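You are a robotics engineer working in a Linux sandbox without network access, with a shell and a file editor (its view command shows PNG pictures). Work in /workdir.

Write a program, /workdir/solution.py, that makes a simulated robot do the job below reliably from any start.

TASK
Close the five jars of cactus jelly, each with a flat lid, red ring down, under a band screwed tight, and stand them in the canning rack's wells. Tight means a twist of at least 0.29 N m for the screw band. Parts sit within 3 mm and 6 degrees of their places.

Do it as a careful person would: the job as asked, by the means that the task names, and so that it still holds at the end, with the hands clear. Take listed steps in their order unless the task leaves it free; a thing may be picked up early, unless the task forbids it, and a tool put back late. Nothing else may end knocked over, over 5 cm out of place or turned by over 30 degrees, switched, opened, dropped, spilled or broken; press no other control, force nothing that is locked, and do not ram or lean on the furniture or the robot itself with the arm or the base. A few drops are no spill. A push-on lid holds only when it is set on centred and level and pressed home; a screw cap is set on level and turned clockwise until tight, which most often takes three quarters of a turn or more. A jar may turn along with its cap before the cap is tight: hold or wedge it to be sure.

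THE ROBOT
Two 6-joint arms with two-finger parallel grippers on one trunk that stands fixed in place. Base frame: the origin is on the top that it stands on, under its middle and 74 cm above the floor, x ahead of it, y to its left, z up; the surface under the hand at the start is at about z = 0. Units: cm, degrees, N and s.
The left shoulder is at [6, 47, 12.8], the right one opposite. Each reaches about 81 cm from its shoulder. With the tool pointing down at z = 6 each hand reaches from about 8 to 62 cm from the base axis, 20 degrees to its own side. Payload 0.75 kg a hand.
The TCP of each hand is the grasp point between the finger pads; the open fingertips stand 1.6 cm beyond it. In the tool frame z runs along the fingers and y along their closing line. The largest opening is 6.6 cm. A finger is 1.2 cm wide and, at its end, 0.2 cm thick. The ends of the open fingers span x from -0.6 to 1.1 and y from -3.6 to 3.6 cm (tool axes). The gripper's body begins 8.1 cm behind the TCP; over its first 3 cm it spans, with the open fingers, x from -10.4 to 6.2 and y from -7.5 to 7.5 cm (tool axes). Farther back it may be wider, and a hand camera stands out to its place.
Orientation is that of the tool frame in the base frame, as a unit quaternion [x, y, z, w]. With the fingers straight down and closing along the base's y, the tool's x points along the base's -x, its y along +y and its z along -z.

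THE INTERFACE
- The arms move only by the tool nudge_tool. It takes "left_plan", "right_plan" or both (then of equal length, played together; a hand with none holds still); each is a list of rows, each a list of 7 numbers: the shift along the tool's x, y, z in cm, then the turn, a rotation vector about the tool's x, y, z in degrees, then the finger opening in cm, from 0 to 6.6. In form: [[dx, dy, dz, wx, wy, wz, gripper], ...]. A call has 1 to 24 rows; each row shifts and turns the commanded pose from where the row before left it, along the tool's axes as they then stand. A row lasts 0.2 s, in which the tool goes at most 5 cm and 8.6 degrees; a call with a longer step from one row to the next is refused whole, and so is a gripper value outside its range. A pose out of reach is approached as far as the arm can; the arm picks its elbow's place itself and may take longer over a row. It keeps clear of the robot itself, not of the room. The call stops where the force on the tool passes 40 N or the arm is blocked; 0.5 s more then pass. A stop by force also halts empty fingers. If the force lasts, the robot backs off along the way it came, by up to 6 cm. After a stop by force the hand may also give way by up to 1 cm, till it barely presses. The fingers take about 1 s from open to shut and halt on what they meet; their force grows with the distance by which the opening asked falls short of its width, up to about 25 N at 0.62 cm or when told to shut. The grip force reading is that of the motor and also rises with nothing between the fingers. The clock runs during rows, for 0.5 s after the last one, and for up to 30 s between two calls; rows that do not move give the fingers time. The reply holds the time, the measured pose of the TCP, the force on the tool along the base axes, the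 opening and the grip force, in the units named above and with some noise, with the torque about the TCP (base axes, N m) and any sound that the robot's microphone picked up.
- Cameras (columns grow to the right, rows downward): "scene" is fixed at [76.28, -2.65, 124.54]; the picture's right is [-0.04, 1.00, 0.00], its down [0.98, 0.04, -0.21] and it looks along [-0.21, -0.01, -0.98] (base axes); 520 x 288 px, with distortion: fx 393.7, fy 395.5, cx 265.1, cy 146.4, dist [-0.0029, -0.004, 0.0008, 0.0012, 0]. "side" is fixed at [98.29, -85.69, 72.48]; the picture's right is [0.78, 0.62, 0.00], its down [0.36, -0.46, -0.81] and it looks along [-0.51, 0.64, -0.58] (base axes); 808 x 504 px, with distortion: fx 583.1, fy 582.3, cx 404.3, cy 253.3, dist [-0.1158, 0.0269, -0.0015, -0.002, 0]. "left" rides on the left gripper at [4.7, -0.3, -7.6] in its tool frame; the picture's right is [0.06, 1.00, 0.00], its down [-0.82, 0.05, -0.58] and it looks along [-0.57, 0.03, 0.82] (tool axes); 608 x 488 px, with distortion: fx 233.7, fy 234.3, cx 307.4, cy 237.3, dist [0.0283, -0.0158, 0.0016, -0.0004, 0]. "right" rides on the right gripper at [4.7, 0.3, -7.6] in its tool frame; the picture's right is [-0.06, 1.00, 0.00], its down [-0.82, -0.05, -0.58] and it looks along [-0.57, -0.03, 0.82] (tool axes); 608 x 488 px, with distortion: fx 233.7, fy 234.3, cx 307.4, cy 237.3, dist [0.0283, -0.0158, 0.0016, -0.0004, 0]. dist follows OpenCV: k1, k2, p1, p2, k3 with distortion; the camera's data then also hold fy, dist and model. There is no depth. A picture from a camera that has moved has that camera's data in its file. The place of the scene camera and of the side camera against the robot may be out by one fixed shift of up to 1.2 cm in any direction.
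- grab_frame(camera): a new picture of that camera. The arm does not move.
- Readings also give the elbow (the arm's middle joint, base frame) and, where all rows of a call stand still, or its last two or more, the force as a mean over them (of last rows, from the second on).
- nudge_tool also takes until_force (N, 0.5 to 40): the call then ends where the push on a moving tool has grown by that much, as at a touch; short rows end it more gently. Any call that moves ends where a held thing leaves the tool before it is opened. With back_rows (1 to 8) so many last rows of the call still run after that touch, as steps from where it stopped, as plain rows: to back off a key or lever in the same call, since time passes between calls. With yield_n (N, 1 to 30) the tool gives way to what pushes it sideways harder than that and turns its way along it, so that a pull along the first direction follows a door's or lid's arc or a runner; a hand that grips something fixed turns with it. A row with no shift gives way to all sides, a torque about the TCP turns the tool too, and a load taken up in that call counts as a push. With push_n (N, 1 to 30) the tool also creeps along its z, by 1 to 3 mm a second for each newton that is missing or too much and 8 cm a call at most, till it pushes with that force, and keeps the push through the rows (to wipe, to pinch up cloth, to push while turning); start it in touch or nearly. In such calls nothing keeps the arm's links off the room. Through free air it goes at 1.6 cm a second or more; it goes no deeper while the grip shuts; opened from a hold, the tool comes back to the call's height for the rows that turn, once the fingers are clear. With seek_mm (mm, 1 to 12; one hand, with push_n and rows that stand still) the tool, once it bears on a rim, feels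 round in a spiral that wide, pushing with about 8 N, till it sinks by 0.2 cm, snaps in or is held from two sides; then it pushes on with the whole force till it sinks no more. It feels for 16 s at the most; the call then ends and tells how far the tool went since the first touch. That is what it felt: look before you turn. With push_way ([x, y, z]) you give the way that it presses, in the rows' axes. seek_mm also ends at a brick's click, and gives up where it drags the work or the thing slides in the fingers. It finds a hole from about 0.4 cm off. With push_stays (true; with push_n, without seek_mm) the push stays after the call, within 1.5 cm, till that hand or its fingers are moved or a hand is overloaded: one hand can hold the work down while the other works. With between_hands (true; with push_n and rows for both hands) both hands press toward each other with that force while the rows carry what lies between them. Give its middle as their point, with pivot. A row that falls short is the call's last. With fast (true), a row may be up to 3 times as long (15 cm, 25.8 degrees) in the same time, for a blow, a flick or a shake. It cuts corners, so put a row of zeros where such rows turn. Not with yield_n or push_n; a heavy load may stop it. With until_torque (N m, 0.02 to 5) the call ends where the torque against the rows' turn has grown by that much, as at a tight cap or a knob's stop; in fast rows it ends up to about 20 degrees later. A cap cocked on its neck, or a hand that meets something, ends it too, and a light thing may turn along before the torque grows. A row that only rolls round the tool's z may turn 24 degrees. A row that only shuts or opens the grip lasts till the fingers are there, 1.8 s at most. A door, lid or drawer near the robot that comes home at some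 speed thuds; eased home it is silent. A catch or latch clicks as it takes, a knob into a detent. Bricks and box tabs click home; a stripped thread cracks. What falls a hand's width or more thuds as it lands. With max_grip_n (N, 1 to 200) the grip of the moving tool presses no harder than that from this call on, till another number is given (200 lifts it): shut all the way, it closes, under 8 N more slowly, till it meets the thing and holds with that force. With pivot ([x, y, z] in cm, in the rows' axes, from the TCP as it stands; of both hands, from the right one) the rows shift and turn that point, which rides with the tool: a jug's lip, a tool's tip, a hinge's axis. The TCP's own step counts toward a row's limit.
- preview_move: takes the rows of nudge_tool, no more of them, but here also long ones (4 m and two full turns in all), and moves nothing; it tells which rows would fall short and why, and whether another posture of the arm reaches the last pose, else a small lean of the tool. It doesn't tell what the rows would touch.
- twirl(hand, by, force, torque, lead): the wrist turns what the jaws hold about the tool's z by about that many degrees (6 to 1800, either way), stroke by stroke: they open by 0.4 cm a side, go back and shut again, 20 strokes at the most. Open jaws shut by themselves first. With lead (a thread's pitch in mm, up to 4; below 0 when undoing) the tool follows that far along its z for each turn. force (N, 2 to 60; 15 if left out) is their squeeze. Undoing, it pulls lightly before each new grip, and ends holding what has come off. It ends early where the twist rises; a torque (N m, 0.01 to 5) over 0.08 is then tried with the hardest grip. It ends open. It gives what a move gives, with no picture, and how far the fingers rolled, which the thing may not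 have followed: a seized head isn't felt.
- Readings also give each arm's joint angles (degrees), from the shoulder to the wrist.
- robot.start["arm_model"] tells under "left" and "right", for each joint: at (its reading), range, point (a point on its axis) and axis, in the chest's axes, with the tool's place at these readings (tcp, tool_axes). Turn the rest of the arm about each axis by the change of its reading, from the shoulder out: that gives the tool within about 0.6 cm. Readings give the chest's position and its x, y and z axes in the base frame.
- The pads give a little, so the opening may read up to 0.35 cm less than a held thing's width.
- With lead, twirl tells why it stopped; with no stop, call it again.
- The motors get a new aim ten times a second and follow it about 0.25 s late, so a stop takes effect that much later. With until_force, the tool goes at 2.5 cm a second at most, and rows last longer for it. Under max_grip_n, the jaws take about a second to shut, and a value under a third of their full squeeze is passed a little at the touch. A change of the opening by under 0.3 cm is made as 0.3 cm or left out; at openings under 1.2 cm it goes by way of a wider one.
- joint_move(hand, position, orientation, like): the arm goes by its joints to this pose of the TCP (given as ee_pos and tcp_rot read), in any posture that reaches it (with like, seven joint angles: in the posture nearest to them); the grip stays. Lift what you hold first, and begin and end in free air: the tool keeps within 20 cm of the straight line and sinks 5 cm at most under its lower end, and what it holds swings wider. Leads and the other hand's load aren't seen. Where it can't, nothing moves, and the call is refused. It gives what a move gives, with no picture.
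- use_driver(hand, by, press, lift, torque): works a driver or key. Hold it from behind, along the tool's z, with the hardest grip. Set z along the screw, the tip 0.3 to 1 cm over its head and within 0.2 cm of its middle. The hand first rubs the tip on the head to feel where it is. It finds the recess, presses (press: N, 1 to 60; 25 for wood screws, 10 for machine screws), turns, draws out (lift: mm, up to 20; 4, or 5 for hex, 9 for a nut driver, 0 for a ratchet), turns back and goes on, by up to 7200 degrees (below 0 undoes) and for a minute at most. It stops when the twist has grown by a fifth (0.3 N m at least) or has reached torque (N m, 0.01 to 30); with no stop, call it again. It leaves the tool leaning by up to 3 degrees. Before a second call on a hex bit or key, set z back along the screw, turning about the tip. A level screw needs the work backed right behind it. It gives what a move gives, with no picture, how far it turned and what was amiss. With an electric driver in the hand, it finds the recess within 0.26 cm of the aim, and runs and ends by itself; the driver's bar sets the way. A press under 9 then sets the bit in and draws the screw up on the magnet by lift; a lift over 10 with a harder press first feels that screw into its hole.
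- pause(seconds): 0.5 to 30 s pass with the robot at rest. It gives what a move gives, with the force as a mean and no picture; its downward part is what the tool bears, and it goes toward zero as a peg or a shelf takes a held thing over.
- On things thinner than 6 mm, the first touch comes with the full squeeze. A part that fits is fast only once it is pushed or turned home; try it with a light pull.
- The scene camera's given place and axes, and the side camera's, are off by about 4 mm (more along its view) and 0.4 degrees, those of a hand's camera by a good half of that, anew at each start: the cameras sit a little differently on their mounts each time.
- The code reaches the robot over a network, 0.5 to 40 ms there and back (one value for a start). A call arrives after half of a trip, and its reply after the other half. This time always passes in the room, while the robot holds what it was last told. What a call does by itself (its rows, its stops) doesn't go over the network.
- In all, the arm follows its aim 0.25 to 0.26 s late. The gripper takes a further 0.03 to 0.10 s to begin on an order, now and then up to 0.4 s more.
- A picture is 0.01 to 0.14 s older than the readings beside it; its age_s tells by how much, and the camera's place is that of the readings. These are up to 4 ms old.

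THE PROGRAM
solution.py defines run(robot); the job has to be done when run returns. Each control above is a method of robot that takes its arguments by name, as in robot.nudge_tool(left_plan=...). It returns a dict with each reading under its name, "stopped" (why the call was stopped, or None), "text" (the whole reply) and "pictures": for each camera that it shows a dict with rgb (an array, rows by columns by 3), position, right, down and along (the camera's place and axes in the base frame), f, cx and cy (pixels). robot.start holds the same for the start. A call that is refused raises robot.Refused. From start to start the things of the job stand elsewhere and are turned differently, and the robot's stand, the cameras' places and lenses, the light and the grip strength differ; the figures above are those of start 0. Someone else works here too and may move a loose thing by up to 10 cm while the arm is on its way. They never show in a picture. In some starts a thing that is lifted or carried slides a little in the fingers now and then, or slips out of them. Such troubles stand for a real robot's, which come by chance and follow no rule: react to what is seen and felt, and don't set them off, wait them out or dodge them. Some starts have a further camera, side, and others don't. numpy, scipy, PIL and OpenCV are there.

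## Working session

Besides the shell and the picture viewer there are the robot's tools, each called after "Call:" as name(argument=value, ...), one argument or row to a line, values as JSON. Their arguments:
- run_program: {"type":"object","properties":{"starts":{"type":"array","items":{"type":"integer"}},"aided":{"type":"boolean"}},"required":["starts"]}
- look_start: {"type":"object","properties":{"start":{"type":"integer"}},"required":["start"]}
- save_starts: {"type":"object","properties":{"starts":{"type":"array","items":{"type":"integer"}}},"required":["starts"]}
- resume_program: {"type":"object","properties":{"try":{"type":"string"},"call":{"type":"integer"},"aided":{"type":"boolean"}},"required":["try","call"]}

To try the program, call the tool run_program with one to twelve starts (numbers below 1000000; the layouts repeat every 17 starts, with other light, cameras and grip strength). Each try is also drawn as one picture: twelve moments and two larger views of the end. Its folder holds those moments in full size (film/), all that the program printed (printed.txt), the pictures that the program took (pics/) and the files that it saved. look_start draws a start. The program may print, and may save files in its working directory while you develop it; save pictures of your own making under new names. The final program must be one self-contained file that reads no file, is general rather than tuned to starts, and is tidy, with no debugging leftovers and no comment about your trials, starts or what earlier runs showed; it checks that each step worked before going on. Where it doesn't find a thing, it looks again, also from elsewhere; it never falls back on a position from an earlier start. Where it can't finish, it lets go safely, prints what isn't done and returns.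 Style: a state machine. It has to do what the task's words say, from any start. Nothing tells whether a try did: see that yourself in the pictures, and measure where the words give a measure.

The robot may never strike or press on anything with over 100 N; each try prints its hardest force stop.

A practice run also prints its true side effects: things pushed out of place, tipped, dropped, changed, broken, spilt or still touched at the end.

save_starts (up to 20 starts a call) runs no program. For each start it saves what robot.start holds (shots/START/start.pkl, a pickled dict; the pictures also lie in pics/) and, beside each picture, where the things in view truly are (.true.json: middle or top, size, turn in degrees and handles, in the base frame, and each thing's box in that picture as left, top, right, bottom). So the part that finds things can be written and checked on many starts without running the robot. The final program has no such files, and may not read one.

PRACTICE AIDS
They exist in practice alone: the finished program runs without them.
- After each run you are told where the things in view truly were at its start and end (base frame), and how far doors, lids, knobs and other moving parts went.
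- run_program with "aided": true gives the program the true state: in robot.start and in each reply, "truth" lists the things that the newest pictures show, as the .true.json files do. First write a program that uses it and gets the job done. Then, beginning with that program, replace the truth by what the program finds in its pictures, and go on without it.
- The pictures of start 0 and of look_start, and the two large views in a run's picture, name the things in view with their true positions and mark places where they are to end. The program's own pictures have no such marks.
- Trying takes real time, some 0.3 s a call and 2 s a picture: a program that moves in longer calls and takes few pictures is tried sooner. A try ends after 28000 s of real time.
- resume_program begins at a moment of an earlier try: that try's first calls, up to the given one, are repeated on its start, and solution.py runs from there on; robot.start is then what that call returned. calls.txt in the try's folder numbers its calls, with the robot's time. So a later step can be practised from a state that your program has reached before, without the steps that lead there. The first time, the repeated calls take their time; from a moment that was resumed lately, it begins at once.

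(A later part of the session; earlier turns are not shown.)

```bash
cd /workdir && sed -n 1,450p src/f_job.py
```

```text
# ---------------------------------------------------------------- the job

JAR_HEIGHT, CLOSED_HEIGHT = BULK["jar"][1], BULK["closed jar"][1]
LID_RISE = 0.19  # a seated lid's top above the rim
BAND_RISE = 1.3  # a band's top above the rim, when it is well round the lid and not yet on the thread
JAR_WEIGHT, LID_SQUEEZE, SWIVEL_SQUEEZE = 4.0, 9.0, 8.0  # N
KINDS = ("jar", "lid", "band")  # in the order in which they are put together
TIGHT, MOST_STROKES = 0.29, 8  # N m, and tries to reach it
MOST_TROUBLES, MOST_SETBACKS = 40, 8  # in all, and without any progress between them
NECK_GRIP, BAND_GRIP = 0.75, 1.7  # below the top of an open jar, and of a closed one
ROOT_PITCHES, YAWS = (32.0, 44.0, 54.0, 62.0), (0, 10, -10, 20, -20, 30, -30)
# Views for calibration: ahead, aside, distance, pitch, roll and yaw.
VIEWS = [(-6, -6, 28, 0, 0, 0), (-4, 6, 26, 0, 60, 0), (0, 0, 24, 5, 130, 0), (0, -3, 24, 10, 60, 0), (8, 0, 26, 30, 0, 0),
         (0, -3, 24, 15, -60, 0), (-2, 2, 24, 5, -130, 0), (-3, -2, 22, 22, -55, 35), (-2, -3, 22, 28, 0, -30)]


class Grip:
    """Where a point of the tool goes, counted from the top of a part, and how the tool is turned.

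    Its stops are the places that it passes there: how far ahead, and how far up."""

    def __init__(self, point, offset, r, stops=((0.0, 0.0), (0.0, 3.0))):
        self.point, self.offset, self.r = point, offset, r
        self.ahead = unit(cross(r[:, 1], UP))
        self.stops = [offset + ahead * self.ahead + up * UP for ahead, up in stops]


def lid_grips(yaw, normal, height):
    """A lid is wider than the fingertips open, so they come down beyond its middle and draw back round it."""
    for off, pitch in itertools.product((0, 20, -20, 40, -40), (40, 32, 46, 22)):
        tilt = swing(UP, normal)
        r = tilt @ attitude(yaw + off, pitch)
        depth = np.clip(height - 3.3 * abs(r[2, 1]) + 0.05, 0.3, 1.25)
        beyond_middle = max((depth - 0.1) * np.tan((pitch + 11.3) * RADIAN) + 0.15, 0.8 + 0.55 * (depth - 0.3))
        yield Grip(HEEL, tilt @ (beyond_middle * heading(yaw + off) - depth * UP), r, ((0.0, 0.0), (1.7, 0.0), (1.7, 3.0)))


def band_grips(yaw, normal):
    """A band is pinched by its wall."""
    for off, pitch, side in itertools.product((0, 25, -25, 50, -50), (15, 3, 27), (1, -1)):
        r = swing(UP, normal) @ attitude(yaw + off, pitch)
        yield Grip(PAD, -side * 3.25 * r[:, 1] - (0.55 - 0.5 * np.sin(pitch * RADIAN)) * normal, r)


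def neck_grips(yaw, pitch):
    return [Grip(WAIST, -NECK_GRIP * UP, attitude(yaw + off, pitch), ((0.0, 0.0), (0.0, 3.2))) for off in YAWS]


def lying_grips(jar):
    """The fingers come down before the mouth and slide onto the neck; then they raise it round the jar's foot."""
    for bank, pitch in itertools.product((0, 7, -7, 13, -13, 19, -19), (0, 10)):
        r = turn(jar.normal, bank) @ attitude(bearing(jar.normal), pitch)
        yield Grip(WAIST, -0.9 * jar.normal, r, ((0.0, 0.0), (2.4, 0.0), (2.4, 4.2)))


def root_grips(yaw, pitch):
    """A closed jar is wider than the fingertips open, so they come down beyond it and their roots take its band."""
    return [Grip(ROOT, -BAND_GRIP * UP, attitude(yaw + off, pitch), ((0.0, 0.0), (0.0, 4.6))) for off in YAWS]


def crowding(gap):
    """The cost of having no more room than this."""
    return np.exp(-1.5 * np.maximum(gap, -5.0))


def levelled(r, held):
    """The tool's axes, turned so that what it holds is level."""
    return swing(r @ held.normal, UP) @ r


def seen_well(part, quality=0.4):
    return part.quality > quality and part.shown > 0.3


class Work(Part):
    """The jar that is being closed: the kind of part that is uppermost on it, and how far its band has been turned."""

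    def __init__(self, centre, closed=False):
        super().__init__("jar", centre)
        self.top, self.strokes, self.tight = "band" if closed else "jar", int(closed), closed


class Job:
    """The states of the job. Each does one step, checks it, and gives the state that comes next."""

    def __init__(self, robot):
        self.link, self.room = Link(robot), Room(Shot(robot.start["pictures"]["scene"]))
        self.arms = self.left, self.right = [Arm(self.link, hand, self.room) for hand in ("left", "right")]
        self.busy = self.left  # the arm that worked last
        self.station = None  # the spot of the mat where the jars are closed
        self.work = None
        self.stowed = {}  # the closed jars, by their wells
        self.free_twists = []  # what it takes to turn a band that is still loose
        self.troubles = self.setbacks = self.slack_bands = 0

    def run(self, state):
        while state:
            checkpoint(self, state)  # DEV
            try:
                state = state()
            except Trouble as trouble:
                state = self.recover(trouble)

    @property
    def change(self):
        """A step that has failed is tried again from another side."""
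        return (0, 0, 12, -12, 22, -22)[self.setbacks % 6]

    # ------------------------------------------------------------ looking

    def make_way_for(self, arm):
        """One arm works at a time; the other waits on its own side."""
        (self.left if arm is self.right else self.right).park()
        self.busy = arm
        return arm

    def scene(self):
        return Shot(self.link.call("grab_frame", camera="scene")["pictures"]["scene"])

    def domain(self, arm):
        """The fixture that an arm takes its parts from, and their kinds."""
        return (self.room.mat, ("lid", "band")) if arm is self.left else (self.room.board, ("jar",))

    def loose(self, kind):
        return [part for part in self.room.of_kind(kind) if part is not self.work]

    def missing(self, kind):
        """How many parts of a kind must be lying loose without being known."""
        used = self.work is not None and KINDS.index(kind) <= KINDS.index(self.work.top)
        held = sum(arm.held.kind in (kind, "closed jar") for arm in self.arms if arm.held)
        lying = len(self.loose("lying jar")) if kind == "jar" else 0
        return WELLS - len(self.stowed) - used - held - lying - len(self.loose(kind))

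    def notice(self, shot, kinds):
        """Takes note of the loose parts that a picture shows near by. One too many is one that has been moved."""
        self.room.hide_card(shot)
        taken = [jar for jar in (self.work, *self.stowed.values()) if jar]
        found = [part for part in parts_in(shot, kinds, USUAL_TOP[kinds[0]] - 0.5) if part.shown > 0.55
                 and size(part.centre - shot.origin) < 40 and all(apart(part.centre, jar.centre) > 6 for jar in taken)
                 and (part.kind != "jar" or abs(part.foot[2] - self.room.floor(part.foot)) < 1.5)]
        new = [part for part in found if all(apart(part.centre, known.centre) > 3.5 for known in self.loose(part.kind))]
        for part in found:
            self.room.learn(part)
        for part in new:
            tell(self, "new", part)  # DEV
            unseen = [known for known in self.loose(part.kind) if known not in found and apart(known.centre, part.centre) < 12]
            if unseen and self.missing(part.kind) < 0:
                self.room.forget(min(unseen, key=lambda known: apart(known.centre, part.centre)))
        if "jar" in kinds and self.missing("jar") > 0:
            for jar in (*taken, *self.loose("jar")):
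                shot.hide_ahead(jar.outline(), 3)
            for jar in lying_jars_in(shot, self.room.floor):
                tell(self, "new", jar)  # DEV
                self.room.learn(jar)

    def search(self, arm):
        """Looks over an arm's side of the top, from place after place, till all its parts are known."""
        fixture, kinds = self.domain(arm)
        for ahead, outward in ((0, 0), (-18, 12), (-20, -4), (-6, 20), (10, 20), (8, -9), (8, 9), (-10, -9), (0, -22), (-12, -24)):
            if max(map(self.missing, kinds)) > 0:
                place = fixture.world([ahead, outward * np.sign(arm.shoulder[1]), USUAL_TOP[kinds[0]] - 1])
                if shot := self.make_way_for(arm).try_view(place, 22, 10, yaw=self.change):
                    self.notice(shot, kinds)

    def calibrate(self, arm):
        """Learns the errors of an arm's readings. Gives the rack and the parts as that arm sees them."""
        room, (fixture, kinds) = self.room, self.domain(arm)
        axes = turn(UP, arm.facing(fixture.origin))
        middle = at_height(arm.shoulder, USUAL_TOP[kinds[0]]) + min(apart(arm.shoulder, fixture.origin), 45) * axes[:, 0]
        shots = [arm.view(middle + axes @ [ahead, aside, 0], *pose, study_fingers=True) for ahead, aside, *pose in VIEWS]
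        for shot in shots:
            room.hide_card(shot)
        adjust(arm, shots, kinds)
        rack = room.rack
        for distance, pitch in ((24, 25), (20, 46)):
            shot = arm.view(at_height(rack.origin, WELL_HEIGHT), distance, pitch)
            rack = find_rack(shot, rack, 4.0)
            for k, well in wells_in(shot, rack).items():
                arm.note(shot, ("well", k), WELL_HEIGHT, well)
        places = arm.model.calibrate()
        wells = {key[1]: at for key, at in places.items() if key[0] == "well"}
        if len(wells) < 3:
            raise Trouble("the rack's wells are not seen")
        log("calibrated", arm.hand, len(arm.model.sightings), arm.model.error, arm.model.fitness, len(wells), rack.yaw)  # DEV
        arm.park()
        return rack_through(wells, np.ones(len(wells)), rack), [Part(key[0], at) for key, at in places.items() if key[0] in kinds]

    def join_frames(self, seen):
        """Each arm tells how far off the rack is, though not quite which way; together they tell where it is."""
        def misfit(x):
            return [apart(x, arm.shoulder) - apart(rack.origin, arm.shoulder) for arm, (rack, _) in seen.items()]

        origin = at_height(least_squares(misfit, self.room.rack.origin[:2]).x, 0.0)
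        log("scene shift", origin - self.room.rack.origin, origin)  # DEV
        self.room.shift(origin - self.room.rack.origin)
        for arm, (rack, parts) in seen.items():
            error = arm.facing(origin) - arm.facing(rack.origin)
            arm.model.error[0] += error * arm.model.axes[0, 2]
            for part in parts:
                self.room.learn(part.moved(arm.shoulder - turn(UP, error) @ arm.shoulder, turn(UP, error)))
            self.room.rack = Spot(*origin[:2], rack.yaw + error)
            log("  ", arm.hand, "%.2f %.2f" % (error, self.room.rack.yaw))  # DEV

    def examine(self, shot, part, reach=2.5):
        """Finds a part again in a picture from close by. Where it is gone, notes what is seen instead."""
        found = locate_tilted(shot, locate(shot, part.kind, part.centre, part.normal, reach, 0.6 * reach, 8.0))
        self.room.forget(part)
        tell(self, "examine", found)  # DEV
        if seen_well(found) and abs(found.centre[2] - part.centre[2]) < 1.8:
            if reach < 2 or kind_by_colour(shot, found.centre, found.normal) in (part.kind, None):
                return self.room.learn(found)
        self.notice(shot, ("jar",) if part.kind == "jar" else ("lid", "band"))
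        raise Trouble(f"the {part.kind} is not where it was")

    def measure_hold(self, arm, shot):
        """Finds how a part sits in the fingers, where it may have slid or swivelled, and masks it in the picture."""
        (p, r), held, fits = shot.tool, arm.held, []
        guess = held.moved(p, r)
        searches = [partial(locate_held, shot, held, 0.6, 6), partial(locate_held, shot, held, 1.5, 36)]
        if held.kind in ("lid", "band"):
            searches.insert(0, lambda: locate(shot, held.kind, guess.centre, guess.normal, 1.2, 0.8, 10.0).moved(-r.T @ p, r.T))
        for search in searches:
            found = search()
            log("hold", found.kind, "q %.2f %.2f" % (found.quality, found.shown), "moved", r @ (found.centre - held.centre), "%.1f" % angle_between(found.normal, held.normal), "w", arm.width, arm.read("finger_force"), "ahead/up", ((r @ (found.centre - HEEL)) @ np.array([cross(r[:, 1], UP), UP]).T), arm.touches(found))  # DEV
            fits += [found] if seen_well(found, 0.3) and arm.touches(found) else []
            if fits and fits[-1].quality > 0.45:
                break
        if fits:
            arm.held = max(fits, key=lambda fit: fit.quality - 0.04 * size(fit.centre - held.centre))
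            tell(self, "hold", arm.held.moved(p, r))  # DEV
            shot.hide(arm.held.moved(p, r).outline(), 4)
        return bool(fits)

    def check_hold(self, arm):
        shot = arm.look()
        if not (arm.gripping and (self.measure_hold(arm, shot) or arm.load)):
            raise Trouble(f"the {arm.held.kind} does not sit in the fingers as it should")
        return shot

    def top_of_work(self, arm):
        """The part that is uppermost on the jar in work, which may have been moved."""
        jar, others = self.work, [*self.stowed.values(), *self.loose("jar")]
        for distance, pitch in ((15, 20), (26, 15)):
            shot = arm.view(jar.centre, distance, pitch, yaw=self.change)
            self.room.hide_card(shot)
            tops = [top for top in parts_in(shot, KINDS, jar.centre[2] + 0.4) if abs(top.centre[2] - jar.centre[2]) < 2.5
                    and apart(top.centre, jar.centre) < 12 and all(apart(top.centre, other.centre) > 5 for other in others)]
            if tops:
                top = min(tops, key=lambda top: apart(top.centre, jar.centre))
                log("work shows", top.kind, "off %.2f rise %.2f lean %.1f" % (apart(top.centre, jar.centre), top.centre[2] - jar.centre[2], top.lean))  # DEV
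                tell(self, "top", top)  # DEV
                return top, shot
        if self.setbacks > 3:
            self.room.forget(self.work)
            self.work = None
        raise Trouble("the jar in work is not seen")

    # ------------------------------------------------------------ planning

    def room_for(self, arm, part, grip, spare=()):
        """How much room an arm has in a grip, and on the last bit of the way to it."""
        return min(arm.room_at(arm.posture(grip.point, part.centre + stop, grip.r), (part, *spare)) for stop in grip.stops)

    def best_grip(self, arm, parts, grips, spare=(), enough=0.75 * BERTH):
        """The first of these parts and its grips that has enough room, or else the one with the most."""
        tried = []
        for part in parts:
            for grip in grips(part):
                tried.append((self.room_for(arm, part, grip, spare), part, grip))
                if tried[-1][0] > enough:
                    return part, grip
        gap, part, grip = max(tried, key=lambda option: option[0], default=(-1, None, None))
        log("  ! little room", arm.hand, "%.2f" % gap)  # DEV
        if gap < 0:
            raise Trouble(f"the {arm.hand} hand has no room to take the next part" if tried else "a part is missing")
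        return part, grip

    def jar_in(self, well):
        return Part("closed jar", at_height(wells_of(self.room.rack)[well], RACK_FLOOR + CLOSED_HEIGHT))

    def waiting_jars(self):
        """The open jars in the order in which they are taken: those that crowd the rack go first."""
        return sorted(self.loose("jar"), key=lambda jar: apart(jar.centre, self.room.rack.origin))

    def gaps_round(self, jar):
        """By arm and pitch, the room in each grip on a closed jar: to the card, each well's jar and each waiting jar."""
        others, tables = [*map(self.jar_in, range(WELLS)), *self.waiting_jars()], {}
        for arm, pitch in itertools.product((self.left, self.right), ROOT_PITCHES):
            table = [np.full(1 + len(others), -np.inf)]
            for grip in root_grips(arm.facing(jar.centre), pitch):
                postures = [arm.posture(grip.point, jar.centre + stop, grip.r) for stop in grip.stops]
                if all(q is not None for q in postures):
                    points = np.vstack([arm.bulk(q) for q in postures])
                    gaps = [self.room.card_distance(points) - 0.5, *(other.distance(points).min() + 0.3 for other in others)]
                    table.append(np.minimum(gaps, min(min(0.12 * (q[2] - 22), 1.0 + 0.1 * abs(q[4])) for q in postures)))
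            tables[arm, pitch] = np.array(table)
        return tables

    def next_move(self, closed_jar, stands_in):
        """Plans the least crowded way to fill the rack, and gives its first move: the well, the arm and its pitch.

        A jar that neither arm can take all the way is handed over in a well that both reach."""
        free, waiting = set(range(WELLS)) - set(self.stowed), 1 + WELLS + np.arange(len(self.waiting_jars()))
        places = {well: self.gaps_round(self.jar_in(well)) for well in free}
        places.update(here=self.gaps_round(closed_jar), station=self.gaps_round(Part("closed jar", self.station + CLOSED_HEIGHT * UP)))

        @cache
        def move(source, well, filled):
            standing = [0, *(1 + k for k in (*self.stowed, *filled)), *waiting[len(filled):]]
            costs = {(arm, pitch): 0.1 + 0.002 * pitch + sum(crowding(places[end][arm, pitch][:, standing].min(1).max()) for end in (source, well))
                     for arm, pitch in places[well]}
            way = min(costs, key=costs.get)
            return 0.0 if source == "here" and well == stands_in else costs[way], well, *way

        def filling(well, filled):
            source = "station" if filled else "here"
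            ways = [[move(source, well, filled)]] + [[move(source, via, filled), move(via, well, filled)] for via in free - filled - {well, stands_in if not filled else None}]
            return min(ways, key=cost)

        def cost(moves):
            return sum(step[0] for step in moves)

        plan = min(([step for n, well in enumerate(order) for step in filling(well, frozenset(order[:n]))]
                    for order in itertools.permutations(free)), key=cost)
        log("plan", [("%.2f" % c, w, a.hand[0], int(p)) for c, w, a, p in plan])  # DEV
        return plan[0][1:]

    def room_to_deliver(self, arm, spot, pitch):
        jar = Part("jar", spot + JAR_HEIGHT * UP)
        return max(self.room_for(arm, jar, grip, self.room.parts) for grip in neck_grips(arm.facing(spot), pitch)[:5])

    def station_cost(self, spot):
        if self.left.posture(PAD, spot + 17 * UP, attitude(self.left.facing(spot))) is None:
            return np.inf
        lids = sorted(apart(lid.centre, spot) for lid in self.loose("lid")) + [np.inf] * 2
        gaps = [2 * (lids[0] - 6.5), lids[1] - 10.5, max(self.room_to_deliver(self.right, spot, pitch) for pitch in (45, 50))]
        return crowding(np.array(gaps)).sum() + 0.1 * len(self.bands_near(spot))

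    def bands_near(self, spot):
        return [band for band in self.loose("band") if apart(band.centre, spot) < 8.5]

    def free_spot(self, arm):
        """The spot of an arm's mat or board with the most room round it."""
        fixture, extent, room, reach = (self.room.mat, MAT_SIZE, 11.0, 42) if arm is self.left else (self.room.board, BOARD_SIZE, 18.0, 48)
        spots = fixture.world(box(*np.outer(np.array(extent) / 2 - 4.6, [-1, 1]), (MAT_TOP, MAT_TOP)))
        others = [self.station, self.station + 2 * EY, self.room.rack.origin, *(part.middle for part in self.room.parts)]
        return max(spots, key=lambda spot: min(room, *(apart(spot, at) for at in others)) - 0.03 * abs(apart(spot, arm.shoulder) - reach))

    def carrying_attitude(self, arm, place):
        """The tool's axes for setting down what it holds, from the side that has room; level, if it can be held so."""
        r = arm.pose[1] if arm.held.kind == "closed jar" else levelled(arm.pose[1], arm.held)
        yaw = arm.facing(place) - bearing(cross(r[:, 1], UP))
        top = place + BULK[arm.held.kind][1] * UP
        held, arm.held = arm.held, None
        gaps = {off: arm.room_at(arm.posture(held.centre, top, turn(UP, yaw + off) @ r), [self.work]) for off in (*YAWS, 40, -40)}
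        arm.held = held
        return turn(UP, yaw + max(gaps, key=lambda off: min(gaps[off], BERTH))) @ r

    # ------------------------------------------------------------ getting ready

    def survey(self):
        for arm in (self.right, self.left):
            arm.park()
        self.room.fit(self.scene())
        self.join_frames({arm: self.calibrate(arm) for arm in self.arms})
        for arm in self.arms:
            self.search(arm)
        return self.choose_station

    def choose_station(self):
        """The jars are closed near the corner of the mat that both hands reach; the mat keeps them from turning."""
        corner = np.array([3.8, 3.8, 0.0]) - np.array([*MAT_SIZE, 0.0]) / 2
        spots = [self.room.mat.world(corner + [x, y, MAT_TOP]) for x in (0, 1.5, 3.5, 6) for y in (0, 2)]
        self.station = min(spots, key=self.station_cost)
        log("station", self.station, len(self.room.parts))  # DEV
        return self.next_step

    def next_step(self):
        """Goes on with the jar in work, or else makes room for the next one and fetches it."""
        if self.work:
            return self.inspect_station
        if len(self.stowed) == WELLS:
            return self.finish
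        if not self.loose("jar"):
            return self.stand_up if self.loose("lying jar") else self.look_for_jars
        if self.left.held and self.left.held.kind == "band":
            return self.put_aside
        for band in self.bands_near(self.station):
            if not self.left.held:
                return partial(self.take_band, band, self.put_aside)
        crowded = any(apart(lid.centre, self.station) < 14 for lid in self.loose("lid"))
        return self.take_lid if crowded and not self.left.held else self.take_jar

    def set_down(self, arm, spot):
        """Stands what an arm holds on a spot and takes the hand away. Gives the part as it then stands."""
        def top(r):
            return spot - UP * ((np.vstack([arm.held.outline(), FINGER]) - arm.held.centre) @ r[2]).min()

        kind, r = arm.held.kind, self.carrying_attitude(arm, spot)
        arm.travel(arm.held.centre, top(r) + 3 * UP, r)
        if kind != "closed jar" and self.measure_hold(arm, arm.look()):
            r = levelled(r, arm.held)
        arm.put(arm.held.centre, top(r) + 0.6 * UP, r, step=0.8, exact=0.2)
        arm.put(arm.held.centre, top(r) + (0.1 - 0.09 * arm.load) * UP, step=0.25, learn=False)
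        self.leave(arm)
        return Part(kind, spot + BULK[kind][1] * UP)

    def leave(self, arm):
        """Lets go of what has been set down, and takes the fingers off it the way they came."""
        held, ahead = arm.held, unit(cross(arm.aim[1][:, 1], UP))
        if arm.load:
            arm.load = 0.0
            arm.shift(0.1 * UP, learn=False)
        arm.let_go(2.0 if held.kind == "band" else OPEN)
        if held.kind == "lid":
            arm.shift(-min(0.4, arm.pose[0][2] + arm.pose[1][2] @ HEEL - self.room.floor(arm.pose[0])) * UP, step=0.3, learn=False)
        arm.shift(1.5 * (ahead if held.kind == "lid" else UP), step=0.5, learn=False)
        arm.shift(3.2 * UP, step=0.9)
        if held.kind == "lid" and arm.fingers(5.6, force=LID_SQUEEZE) > 5.9:
            arm.held = held
            raise Trouble("the lid has stayed in the fingers")

    def put_aside(self):
        self.room.learn(self.set_down(self.make_way_for(self.left), self.free_spot(self.left)))
        return self.next_step

    # ------------------------------------------------------------ the open jar

    def look_for_jars(self):
        self.search(self.right)
        if not self.loose("jar") and not self.loose("lying jar"):
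            raise Trouble("no further jar is seen")
        return self.next_step

    def stand_up(self):
        """A lying jar is taken lightly by its neck, and swivels as that is raised, till it sits as an upright one would."""
        def seen(shot, reach):
            found = locate_lying(shot, jar.middle, bearing(jar.normal), self.room.floor(jar.middle), reach)
            tell(self, "lying", found)  # DEV
            self.room.forget(jar)
            if not seen_well(found) or rim_paleness(shot, found) < 0.62:
                raise Trouble("the lying jar is not where it was")
            return self.room.learn(found)

        arm, jar = self.make_way_for(self.right), self.loose("lying jar")[0]
        arm.open()
        jar = seen(arm.view(jar.middle, 22, 10, yaw=self.change), 2.0)
        grip = self.best_grip(arm, [jar], lying_grips)[1]
```

```bash
cd /workdir && sed -n 451,905p src/f_job.py
```

```text
        arm.travel(WAIST, jar.centre - 2.5 * jar.normal - 7.5 * grip.r[:, 2], grip.r, exact=0.15)
        jar = seen(arm.look(), 1.0)
        grip = self.best_grip(arm, [jar], lying_grips)[1]
        arm.put(WAIST, jar.centre + grip.stops[2], grip.r, step=1.0)
        arm.put(WAIST, jar.centre + grip.stops[1], step=0.6, exact=0.06)
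        arm.put(WAIST, jar.centre + 0.3 * jar.normal, step=0.35, exact=0.1)
        arm.put(WAIST, jar.centre + grip.offset, step=0.3)
        log("at", arm.pose[0] + arm.pose[1] @ WAIST - jar.centre - grip.offset, arm.read("contact_force"), arm.q, to_vector(grip.r @ attitude(bearing(jar.normal)).T))  # DEV
        self.room.forget(jar)
        if arm.fingers(5.6, force=SWIVEL_SQUEEZE) < 5.9:
            raise Trouble("the fingers have missed the jar's neck")
        log("w", arm.width, arm.read("finger_force"))  # DEV
        up = cross(jar.normal, grip.r[:, 1])
        edge, raising = jar.foot - 3.2 * up, turn(grip.r[:, 1], 45 - angle_between(grip.r[:, 2], -jar.normal))
        raised = Part("jar", edge + raising @ (jar.centre - edge), raising @ jar.normal)
        arm.load = JAR_WEIGHT / 2
        arm.put(WAIST, raised.centre - 0.9 * raised.normal, step=0.4, learn=False)
        log("w", arm.width, arm.read("finger_force"), arm.read("contact_force"))  # DEV
        arm.fingers(5.0)
        arm.hold(raised, JAR_WEIGHT)
        self.check_hold(arm)  # DEV
        arm.shift(5 * UP, step=0.8)
        self.check_hold(arm)
        return self.put_on_board

    def put_on_board(self):
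        self.room.learn(self.set_down(self.right, self.free_spot(self.right)))
        return self.next_step

    def take_jar(self):
        arm = self.make_way_for(self.right)
        rooms = {pitch: min(self.room_to_deliver(arm, self.station, pitch), BERTH) for pitch in (45, 40, 50, 55)}
        pitches = sorted(rooms, key=lambda pitch: -rooms[pitch])[:3]

        def grips(jar):
            return [grip for pitch in pitches for grip in neck_grips(arm.facing(jar.centre) + self.change, pitch)]

        arm.open()
        jar = self.best_grip(arm, self.waiting_jars(), grips)[0]
        shot = arm.view(jar.centre, 18, 22, yaw=self.change)
        self.notice(shot, ("jar",))
        jar, grip = self.best_grip(arm, [self.examine(shot, self.room.at(jar))], grips)
        arm.travel(WAIST, jar.centre - 2 * grip.ahead + 4 * UP, grip.r, exact=0.15)
        jar = self.examine(arm.look(), jar, 1.2)
        arm.put(WAIST, jar.centre + 1.7 * UP, step=0.7, exact=0.06)
        arm.put(WAIST, jar.centre + 0.3 * UP, step=0.35, exact=0.1)
        arm.put(WAIST, jar.centre + grip.offset, step=0.3)
        log("at", arm.pose[0] + arm.pose[1] @ WAIST - jar.centre - grip.offset, arm.read("contact_force"))  # DEV
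        if arm.fingers(5.0) < 5.8:
            raise Trouble("the fingers have missed the jar's neck")
        self.room.forget(jar)
        arm.hold(Part("jar", jar.centre), JAR_WEIGHT)
        arm.shift(3 * UP, step=1.0)
        self.check_hold(arm)
        return partial(self.bring_jar, arm)

    def bring_jar(self, arm):
        closed = arm.held.kind == "closed jar"
        self.set_down(arm, self.station)
        self.work = self.room.learn(Work(self.station + JAR_HEIGHT * UP, closed))
        self.setbacks *= closed
        return self.inspect_station

    # ------------------------------------------------------------ closing it

    def inspect_station(self):
        """Sees how far the jar in work has got, and whether the last part sits right."""
        arm, jar = self.make_way_for(self.left), self.work
        if not arm.held:
            arm.open()
        top, shot = self.top_of_work(arm)
        off, rise = apart(top.centre, jar.centre), top.centre[2] - jar.centre[2]
        if KINDS.index(top.kind) > KINDS.index(jar.top):
            self.setbacks = 0
        jar.top, held = top.kind, arm.held and arm.held.kind
        if top.kind == "jar":
            jar.centre = top.centre
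            return {None: self.take_lid, "lid": self.set_lid}.get(held, self.put_aside)
        if top.kind == "lid":
            if off > 3 or rise < 0.3 and off < 0.8:
                jar.centre, off = at_height(top.centre, jar.centre[2]), 0.0
            if off < 0.3 and top.lean < 4:
                return {None: self.take_band, "band": self.set_band}.get(held, self.put_aside)
            return self.put_aside if held else partial(self.take_lid, top)
        if held:
            return self.put_aside
        bare = colour_shares(shot, top.centre, top.normal, [0.6, 1.4, 2.1])[0] > 0.3
        if not jar.strokes and (bare or top.lean > 6 or 0.8 < off < 3):
            return partial(self.take_band, top)
        jar.centre = at_height(top.centre, jar.centre[2])
        return self.inspect_closed_jar if jar.tight and rise < 0.75 else partial(self.tighten, top)

    def choose(self, kind, part, grips):
        """The given part, or else the loose one nearest to the station, and a grip on it."""
        self.make_way_for(self.left).open()
        if part is None and not self.loose(kind):
            self.search(self.left)
        parts = [part] if part else sorted(self.loose(kind), key=lambda part: apart(part.centre, self.station))
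        return self.best_grip(self.left, parts, grips, self.under(part))

    def under(self, part):
        """The jar that a part lies on, if any."""
        return [self.work] if part and self.work and apart(part.centre, self.work.centre) < 4 else []

    def recheck(self, part, reach=2.5):
        """Looks at a lid or band from where the hand is. One that lies on the jar is not a loose part."""
        shot = self.left.look()
        if self.under(part):
            found = locate_tilted(shot, locate(shot, part.kind, part.centre, part.normal, 1.2, 0.8, 8.0))
            return found if seen_well(found) else part
        return self.examine(shot, part, reach)

    def take_lid(self, lid=None):
        def grips(lid):
            """A lid that lies askew on the jar is best taken along the way that it has strayed."""
            normal, height = lid.normal if lid.lean > 4 else UP, max(lid.centre[2] - self.room.floor(lid.centre), 0.36)
            if self.under(lid):
                strayed = wrap(2 * (bearing(self.work.centre - lid.centre) - arm.facing(lid.centre))) / 2
                yield from itertools.islice(lid_grips(arm.facing(lid.centre) + strayed, normal, 0.8), 4)
            yield from lid_grips(arm.facing(lid.centre) + self.change, normal, 0.36 if self.under(lid) else height)

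        arm = self.left
        lid, grip = self.choose("lid", lid, grips)
        arm.travel(HEEL, lid.centre + 3.2 * UP, grip.r)
        lid = self.recheck(lid)
        grip = self.best_grip(arm, [lid], grips, self.under(lid))[1]
        at, beyond_it = lid.centre + grip.offset, 1.7 * unit(cross(grip.r[:, 1], lid.normal))
        arm.put(HEEL, at + beyond_it + 1.6 * UP, grip.r, step=1.0, exact=0.1)
        arm.put(HEEL, at + beyond_it, step=0.5, exact=0.1)
        arm.put(HEEL, at, step=0.4)
        log("at", arm.pose[0] + arm.pose[1] @ HEEL - at, arm.read("contact_force"))  # DEV
        if arm.fingers(5.6, force=LID_SQUEEZE) < 6.0:
            log("w", arm.width)  # DEV
            raise Trouble("the fingers have missed the lid")
        self.room.forget(lid)
        arm.hold(lid)
        arm.shift(3 * UP, step=1.0)
        self.check_hold(arm)
        return self.set_lid if self.work else self.next_step

    def over_jar(self, kind):
        """Brings the held part over the jar, and measures both; the jar shows a top of this kind."""
        arm, top = self.left, self.work.centre
        r = self.carrying_attitude(arm, top)
        ahead = 1.5 if kind == "lid" else 5.0 - 0.115 * angle_between(r[:, 2], -UP)
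        arm.travel(arm.held.centre, top + 4.2 * UP + ahead * cross(r[:, 1], UP), r, exact=0.2)
        expected = top + (kind == "lid") * LID_RISE * UP
        found = locate(self.check_hold(arm), kind, expected, UP, 1.0, 0.4, 2.0)
        log("under it", found.centre - top, "q %.2f %.2f" % (found.quality, found.shown))  # DEV
        if found.quality < 0.42 or found.shown < 0.12 or abs(found.centre[2] - expected[2]) > 0.35:
            raise Trouble("the jar is not where it was")
        self.work.centre = at_height(found.centre, top[2])

    def lower_on_jar(self, height, above, beside=0.0):
        """Levels the held part a little above the jar, and lowers it till its top is this much higher than the rim."""
        arm, top = self.left, self.work.centre + beside + height * UP
        arm.put(arm.held.centre, top + (above + 0.5) * UP, levelled(arm.aim[1], arm.held), step=0.8)
        arm.put(arm.held.centre, top + above * UP, step=0.25, exact=0.05)
        log("above", arm.carried.centre - top - above * UP)  # DEV
        arm.put(arm.held.centre, top, step=0.3, learn=False)
        log("lowered", arm.carried.centre - top, arm.read("contact_force"))  # DEV

    def set_lid(self):
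        arm = self.left
        self.over_jar("jar")
        self.lower_on_jar(LID_RISE + 0.1, 1.4)
        self.leave(arm)
        return self.inspect_station

    def take_band(self, band=None, then=None):
        def grips(band):
            return band_grips(arm.facing(band.centre) + self.change, band.normal)

        arm = self.left
        band, grip = self.choose("band", band, grips)
        arm.travel(PAD, band.centre + 4.5 * UP + 0.5 * grip.ahead, grip.r)
        band = self.recheck(band)
        arm.opening = 2.6
        grip = self.best_grip(arm, [band], grips, self.under(band))[1]
        arm.travel(PAD, band.centre + grip.offset + 2 * band.normal, grip.r, (band, *self.under(band)), exact=0.12)
        arm.put(PAD, band.centre + grip.offset, step=0.6, exact=0.08)
        if not 0.4 < arm.fingers(0.0) < 1.3:
            log("w", arm.width)  # DEV
            raise Trouble("the fingers have missed the band's wall")
        self.room.forget(band)
        arm.hold(band)
        arm.shift(3 * UP, step=1.0)
        self.check_hold(arm)
        return then or (self.inspect_station if self.under(band) else self.set_band)

    def set_band(self):
        """A band fits the lid closely. Where its wall comes to rest on the lid, it is lifted and tried a little to one side."""
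        arm = self.left
        for beside in (0 * UP, 0 * UP, *0.13 * spokes(UP, 3)):
            self.over_jar("lid")
            self.lower_on_jar(BAND_RISE, 0.8, beside)
            self.check_hold(arm)
            log("set", beside, arm.carried.centre - self.work.centre, "%.1f" % arm.carried.lean, arm.read("contact_force"))  # DEV
            if arm.carried.foot[2] + 3.45 * np.sin(arm.carried.lean * RADIAN) < self.work.centre[2] + LID_RISE - 0.22:
                self.leave(arm)
                return self.inspect_station
            arm.shift(1.6 * UP, step=0.5, learn=False)
        raise Trouble("the band catches on the lid")

    def tighten(self, band):
        """One stroke of the wrist. Where the fingertips have slid on a band that is down, they take a firmer hold."""
        jar = self.work
        if jar.strokes >= MOST_STROKES:
            jar.tight, self.slack_bands = True, self.slack_bands + 1
            return self.inspect_closed_jar
        down = jar.strokes > 1 and band.centre[2] - jar.centre[2] < 0.65
        stroke = (WedgedStroke if down and jar.strokes % 4 else Stroke)(self.left, band, self.free_twists)
        stroke.press()
        jar.strokes += 1
        jar.tight = stroke.turn(jar.strokes == 1)
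        return self.inspect_station

    # ------------------------------------------------------------ standing it in the rack

    def take_closed_jar(self, well, arm, pitch):
        self.make_way_for(arm).open()
        self.check_rack(arm, well)
        jar = Part("closed jar", self.work.centre + (CLOSED_HEIGHT - JAR_HEIGHT) * UP)
        grip = self.best_grip(arm, [jar], lambda jar: root_grips(arm.facing(jar.centre), pitch), (self.work, self.room.rack))[1]
        clear = max(grip.r[2] @ (ROOT - PAD), 0.0)
        for back, up, reach in ((6.0, 5.0, 2.0), (0.07 * (pitch - 30), 2.5, 0.8)):
            arm.travel(ROOT, jar.centre - back * grip.ahead + (clear + up) * UP, grip.r, [self.work], exact=0.15)
            band = locate(arm.look(), "band", jar.centre, UP, reach, 0.4 * reach, 2.0)
            log("closed", band.centre - jar.centre, "q %.2f %.2f" % (band.quality, band.shown))  # DEV
            if not seen_well(band):
                raise Trouble("the closed jar is not where it was")
            jar.centre = band.centre
        arm.put(ROOT, jar.centre + (clear + 0.3) * UP, step=0.7, exact=0.06)
        arm.put(ROOT, jar.centre + 0.3 * UP, step=0.35, exact=0.1)
        arm.put(ROOT, jar.centre + grip.offset, step=0.3)
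        log("at", arm.pose[0] + arm.pose[1] @ ROOT - jar.centre - grip.offset, arm.read("contact_force"))  # DEV
        if not 5.9 < arm.fingers(5.0) < 6.5:
            log("w", arm.width)  # DEV
            raise Trouble("the fingers have missed the closed jar")
        self.room.forget(self.work)
        self.work = None
        arm.hold(jar, JAR_WEIGHT)
        arm.held.centre -= EY * arm.held.centre[1]
        arm.shift(4.2 * UP, step=0.6)
        return partial(self.stow, arm, well, pitch)

    def check_rack(self, arm, well):
        """Measures the rack from where the hand will come to this well; if it has been moved, finds it again."""
        room, free = self.room, [k for k in range(WELLS) if k not in self.stowed]
        for distance, pitch, yaw in ((19, 35, 0), (22, 40, 15), (16, 45, -15)):
            shot = arm.view(wells_of(room.rack)[well], distance, pitch, yaw=yaw + self.change)
            for jar in (self.work, *self.stowed.values()):
                shot.hide(jar.outline(), 3)
            wells = wells_in(shot, room.rack, free)
            if well in wells or len(wells) > 2:
                break
        else:
            self.move_rack(find_rack(arm.view(at_height(room.rack.origin, WELL_HEIGHT), 30, 20), room.rack, 11.0))
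            raise Trouble("the well is not where it was")
        before = wells_of(room.rack)[well]  # DEV
        self.move_rack(rack_through({k: ring.centre for k, ring in wells.items()},
                                    [ring.quality * (2 if k == well else 1) for k, ring in wells.items()], room.rack))
        log("well", well, wells_of(room.rack)[well], "moved", wells_of(room.rack)[well] - before, well in wells and wells[well].centre - wells_of(room.rack)[well], {k: round(float(w.quality), 2) for k, w in wells.items()})  # DEV

    def move_rack(self, rack):
        self.room.rack = rack
        for well, jar in self.stowed.items():
            jar.centre = self.jar_in(well).centre

    def stow(self, arm, well, pitch):
        """The jar hides its ring from the camera, so the hand feels whether it goes in, and tries beside if not."""
        ring, foot = wells_of(self.room.rack)[well], arm.held.foot
        held, arm.held = arm.held, None
        grip = self.best_grip(arm, [self.jar_in(well)], lambda jar: root_grips(arm.facing(ring), pitch), [self.room.rack])[1]
        arm.held = held
        arm.travel(foot, ring + 2.0 * UP, levelled(grip.r, held))
        for ahead, aside in ((0.1, 0), (0.6, 0), (-0.35, 0), (0.1, 0.55), (0.1, -0.55), (1.1, 0)):
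            beside = ahead * grip.ahead + aside * cross(UP, grip.ahead)
            arm.put(foot, ring + beside + 0.8 * UP, step=0.5, exact=0.07)
            arm.put(foot, ring + beside - 1.5 * UP, step=0.3, learn=False)
            log("probe", beside, "foot", arm.carried.foot - ring, "F", arm.read("contact_force"), arm.width)  # DEV
            if arm.carried.foot[2] < ring[2] - 0.7:
                break
            arm.shift(2.3 * UP, step=0.5, learn=False)
        else:
            raise Trouble("the jar does not go into its ring")
        spot = at_height(arm.carried.foot, RACK_FLOOR)
        arm.put(foot, spot - 0.2 * UP, step=0.3, learn=False)
        log("down", arm.carried.foot - spot, "F", arm.read("contact_force"))  # DEV
        self.work = self.room.learn(Work(spot + JAR_HEIGHT * UP, closed=True))
        self.leave(arm)
        return self.inspect_closed_jar

    def inspect_closed_jar(self):
        """Sees where the closed jar stands. Once it is in its well, looks over the station for the next."""
        band = self.top_of_work(self.busy)[0]
        if band.lean > 6:
            raise Trouble("the closed jar stands askew")
        self.work.centre = band.centre - (CLOSED_HEIGHT - JAR_HEIGHT) * UP
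        stands_in = next((well for well in range(WELLS) if apart(band.centre, self.jar_in(well).centre) < 1.0
                          and abs(band.centre[2] - self.jar_in(well).centre[2]) < 0.5), None)
        well, arm, pitch = self.next_move(Part("closed jar", band.centre), stands_in)
        if well != stands_in:
            return partial(self.take_closed_jar, well, arm, pitch)
        self.stowed[well] = self.room.learn(self.jar_in(well))
        self.work, self.setbacks = None, 0
        if len(self.stowed) < WELLS:
            self.notice(self.busy.view(self.station, 26, 20), ("lid", "band"))
        return self.next_step

    # ------------------------------------------------------------ troubles, and the end

    def recover(self, trouble):
        print("Trouble:", trouble)
        self.troubles, self.setbacks = self.troubles + 1, self.setbacks + 1
        if HALT: return None  # DEV
        if self.troubles > MOST_TROUBLES + 3 or self.setbacks > MOST_SETBACKS + 3:
            for arm in self.arms:
                arm.release()
            return self.report
        return self.regroup

    def regroup(self):
        """Gets the hands clear, finds out what they still hold, and picks the job up from there."""
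        for arm in self.arms:
            if arm.held and not arm.gripping:
                if arm.held.kind == "closed jar":
                    foot = arm.carried.foot
                    self.work = self.room.learn(Work(at_height(foot, self.room.floor(foot) + JAR_HEIGHT), closed=True))
                arm.held, arm.load = None, 0.0
            arm.withdraw()
        given_up = self.troubles > MOST_TROUBLES or self.setbacks > MOST_SETBACKS
        for arm in self.arms:
            if arm.load:
                return partial(self.bring_jar, arm)
        if self.left.held and (given_up or self.setbacks > 3):
            return self.put_aside
        if given_up:
            return self.finish
        if self.station is None:
            return self.survey
        return self.inspect_closed_jar if self.work and self.work.tight else self.take_stock

    def take_stock(self):
        if self.work:
            self.work.top = self.top_of_work(self.make_way_for(self.left))[0].kind
        for arm in self.arms:
            self.search(arm)
        return self.next_step

    def finish(self):
        if self.left.held:
            self.put_aside()
        for arm in (self.busy, *self.arms):
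            arm.park()
        return self.report

    def report(self):
        undone = WELLS - len(self.stowed)
        print(f"Not done: {undone} of the jars do not stand closed in the rack." if undone else "All jars stand closed in the rack.")
        if self.slack_bands:
            print(f"Not done: {self.slack_bands} of the bands did not reach the twist that counts as tight.")


class Stroke:
    """Turns a band by friction: the open fingertips press on its flange while the wrist rolls."""

    POINT, OPENING, DEPTH = np.array([0.2, 0.0, TIP_Z]), 6.25, 0.0
    FIRST, LAST, LIGHT, FIRM = -162.0, 160.0, 18.0, 28.0

    def __init__(self, arm, band, free_twists):
        self.arm, self.centre, self.yaw, self.free_twists = arm, band.centre, arm.facing(band.centre), free_twists
        self.roll, self.force, self.lopsided = self.FIRST, 0.0, 0.0
        self.shift, self.tilt, self.miss = np.zeros((3, 3))

    @property
    def free_twist(self):
        return np.median(self.free_twists or 0.15)

    def command(self, roll, force):
        arm, r = self.arm, to_matrix(self.tilt) @ attitude(self.yaw, 0.0, roll)
        near = arm.q + np.eye(6)[5] * (self.roll - roll) * np.sign(arm.model.axes[5, 2])
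        q = arm.model.solve(self.centre + self.shift - r @ self.POINT, r, near, self.POINT)[0]
        return q + arm.lead(q, np.array([0, 1, 1, 0, 0, 0]) * min(force / 4, 1), force)

    def step(self, by, force):
        """Rolls on, then trims the pose by what is felt. Gives the twist against the roll."""
        arm, count = self.arm, max(2, int(abs(by) / 8) + 1)
        commands = [self.command(self.roll + by * k / count, self.force + (force - self.force) * k / count) for k in range(1, count + 1)]
        arm.send(commands + commands[-1:] * 3)
        self.roll, self.force = self.roll + by, force
        (p, r), torque = arm.pose, arm.read("ft_torque")
        self.miss, self.lopsided = p + r @ self.POINT - self.centre, torque @ r[:, 0]
        self.tilt += 0.3 * r[:, 0] * self.lopsided
        self.shift = np.r_[self.shift[:2] - 0.3 * self.miss[:2], self.miss[2]]
        log("  roll %4d %2d" % (self.roll, force), "e", self.miss, "F", arm.read("contact_force"), "T", torque @ r, "w %.2f" % arm.width, angles(self))  # DEV
        return -float(torque @ r[:, 2])

    def press(self):
        arm, r = self.arm, attitude(self.yaw, 0.0, self.FIRST)
        arm.travel(self.POINT, self.centre + 3 * UP, r, exact=0.15)
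        band = locate(arm.look(), "band", self.centre, UP, 1.0, 0.5, 3.0)
        log("band", band.centre - self.centre, band.quality)  # DEV
        if not seen_well(band):
            raise Trouble("the band is not where it was")
        self.centre = band.centre
        arm.fingers(self.OPENING)
        arm.put(self.POINT, self.centre + 0.6 * UP, step=0.8, exact=0.06)
        arm.put(self.POINT, self.centre - self.DEPTH * UP, step=0.2, learn=False)
        self.step(0, 8.0)
        self.step(0, self.LIGHT)

    def lift(self):
        self.step(0, 0.0)
        self.arm.put(self.POINT, self.centre + 3 * UP, attitude(self.yaw, 0.0, self.roll), step=1.0)

    def turn(self, first):
        """Tells whether the band is tight. Where it gets stiff, the hand goes on in short steps and presses harder."""
        stiff = []
        while self.roll < self.LAST and size(self.miss[:2]) < 0.65 and len(stiff) < 10:
            twist = self.step(min(10 if stiff else 30, self.LAST - self.roll), self.FIRM if stiff else self.LIGHT)
            if first and self.roll < self.FIRST + 130:
                self.free_twists.append(twist)
            else:
                stiff = [*stiff, twist - self.free_twist] if twist > self.free_twist + 0.12 else []
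            if len(stiff) > 3 and np.median(stiff[-4:]) > TIGHT + 0.05:
                break
        self.lift()
        log("twists", np.array(stiff), self.free_twist)  # DEV
        return len(stiff) > 3 and np.median(stiff[-4:]) > TIGHT


class WedgedStroke(Stroke):
    """The fingertips press on the lid, inside the flange, and are spread against the flange's edge."""

    POINT, OPENING, DEPTH = PAD, 4.6, 0.2

    def turn(self, first):
        twists = []
        for count in range(10):
            self.step(3, self.FIRM)
            if count and abs(self.lopsided) < 0.35:
                self.arm.fingers(6.0)
                while len(twists) < 14 and self.arm.width < 5.3 and size(self.miss[:2]) < 0.65 and np.sum(np.array(twists) > TIGHT + 0.03) < 4:
                    twists.append(self.step(6, self.FIRM) - self.free_twist)
                self.arm.fingers(self.OPENING)
                break
        self.lift()
        log("twists wedged", np.array(twists), self.free_twist)  # DEV
        return np.sum(np.array(twists) > TIGHT) > 1


def run(robot):
    job = Job(robot)
    job.run(job.survey)
```

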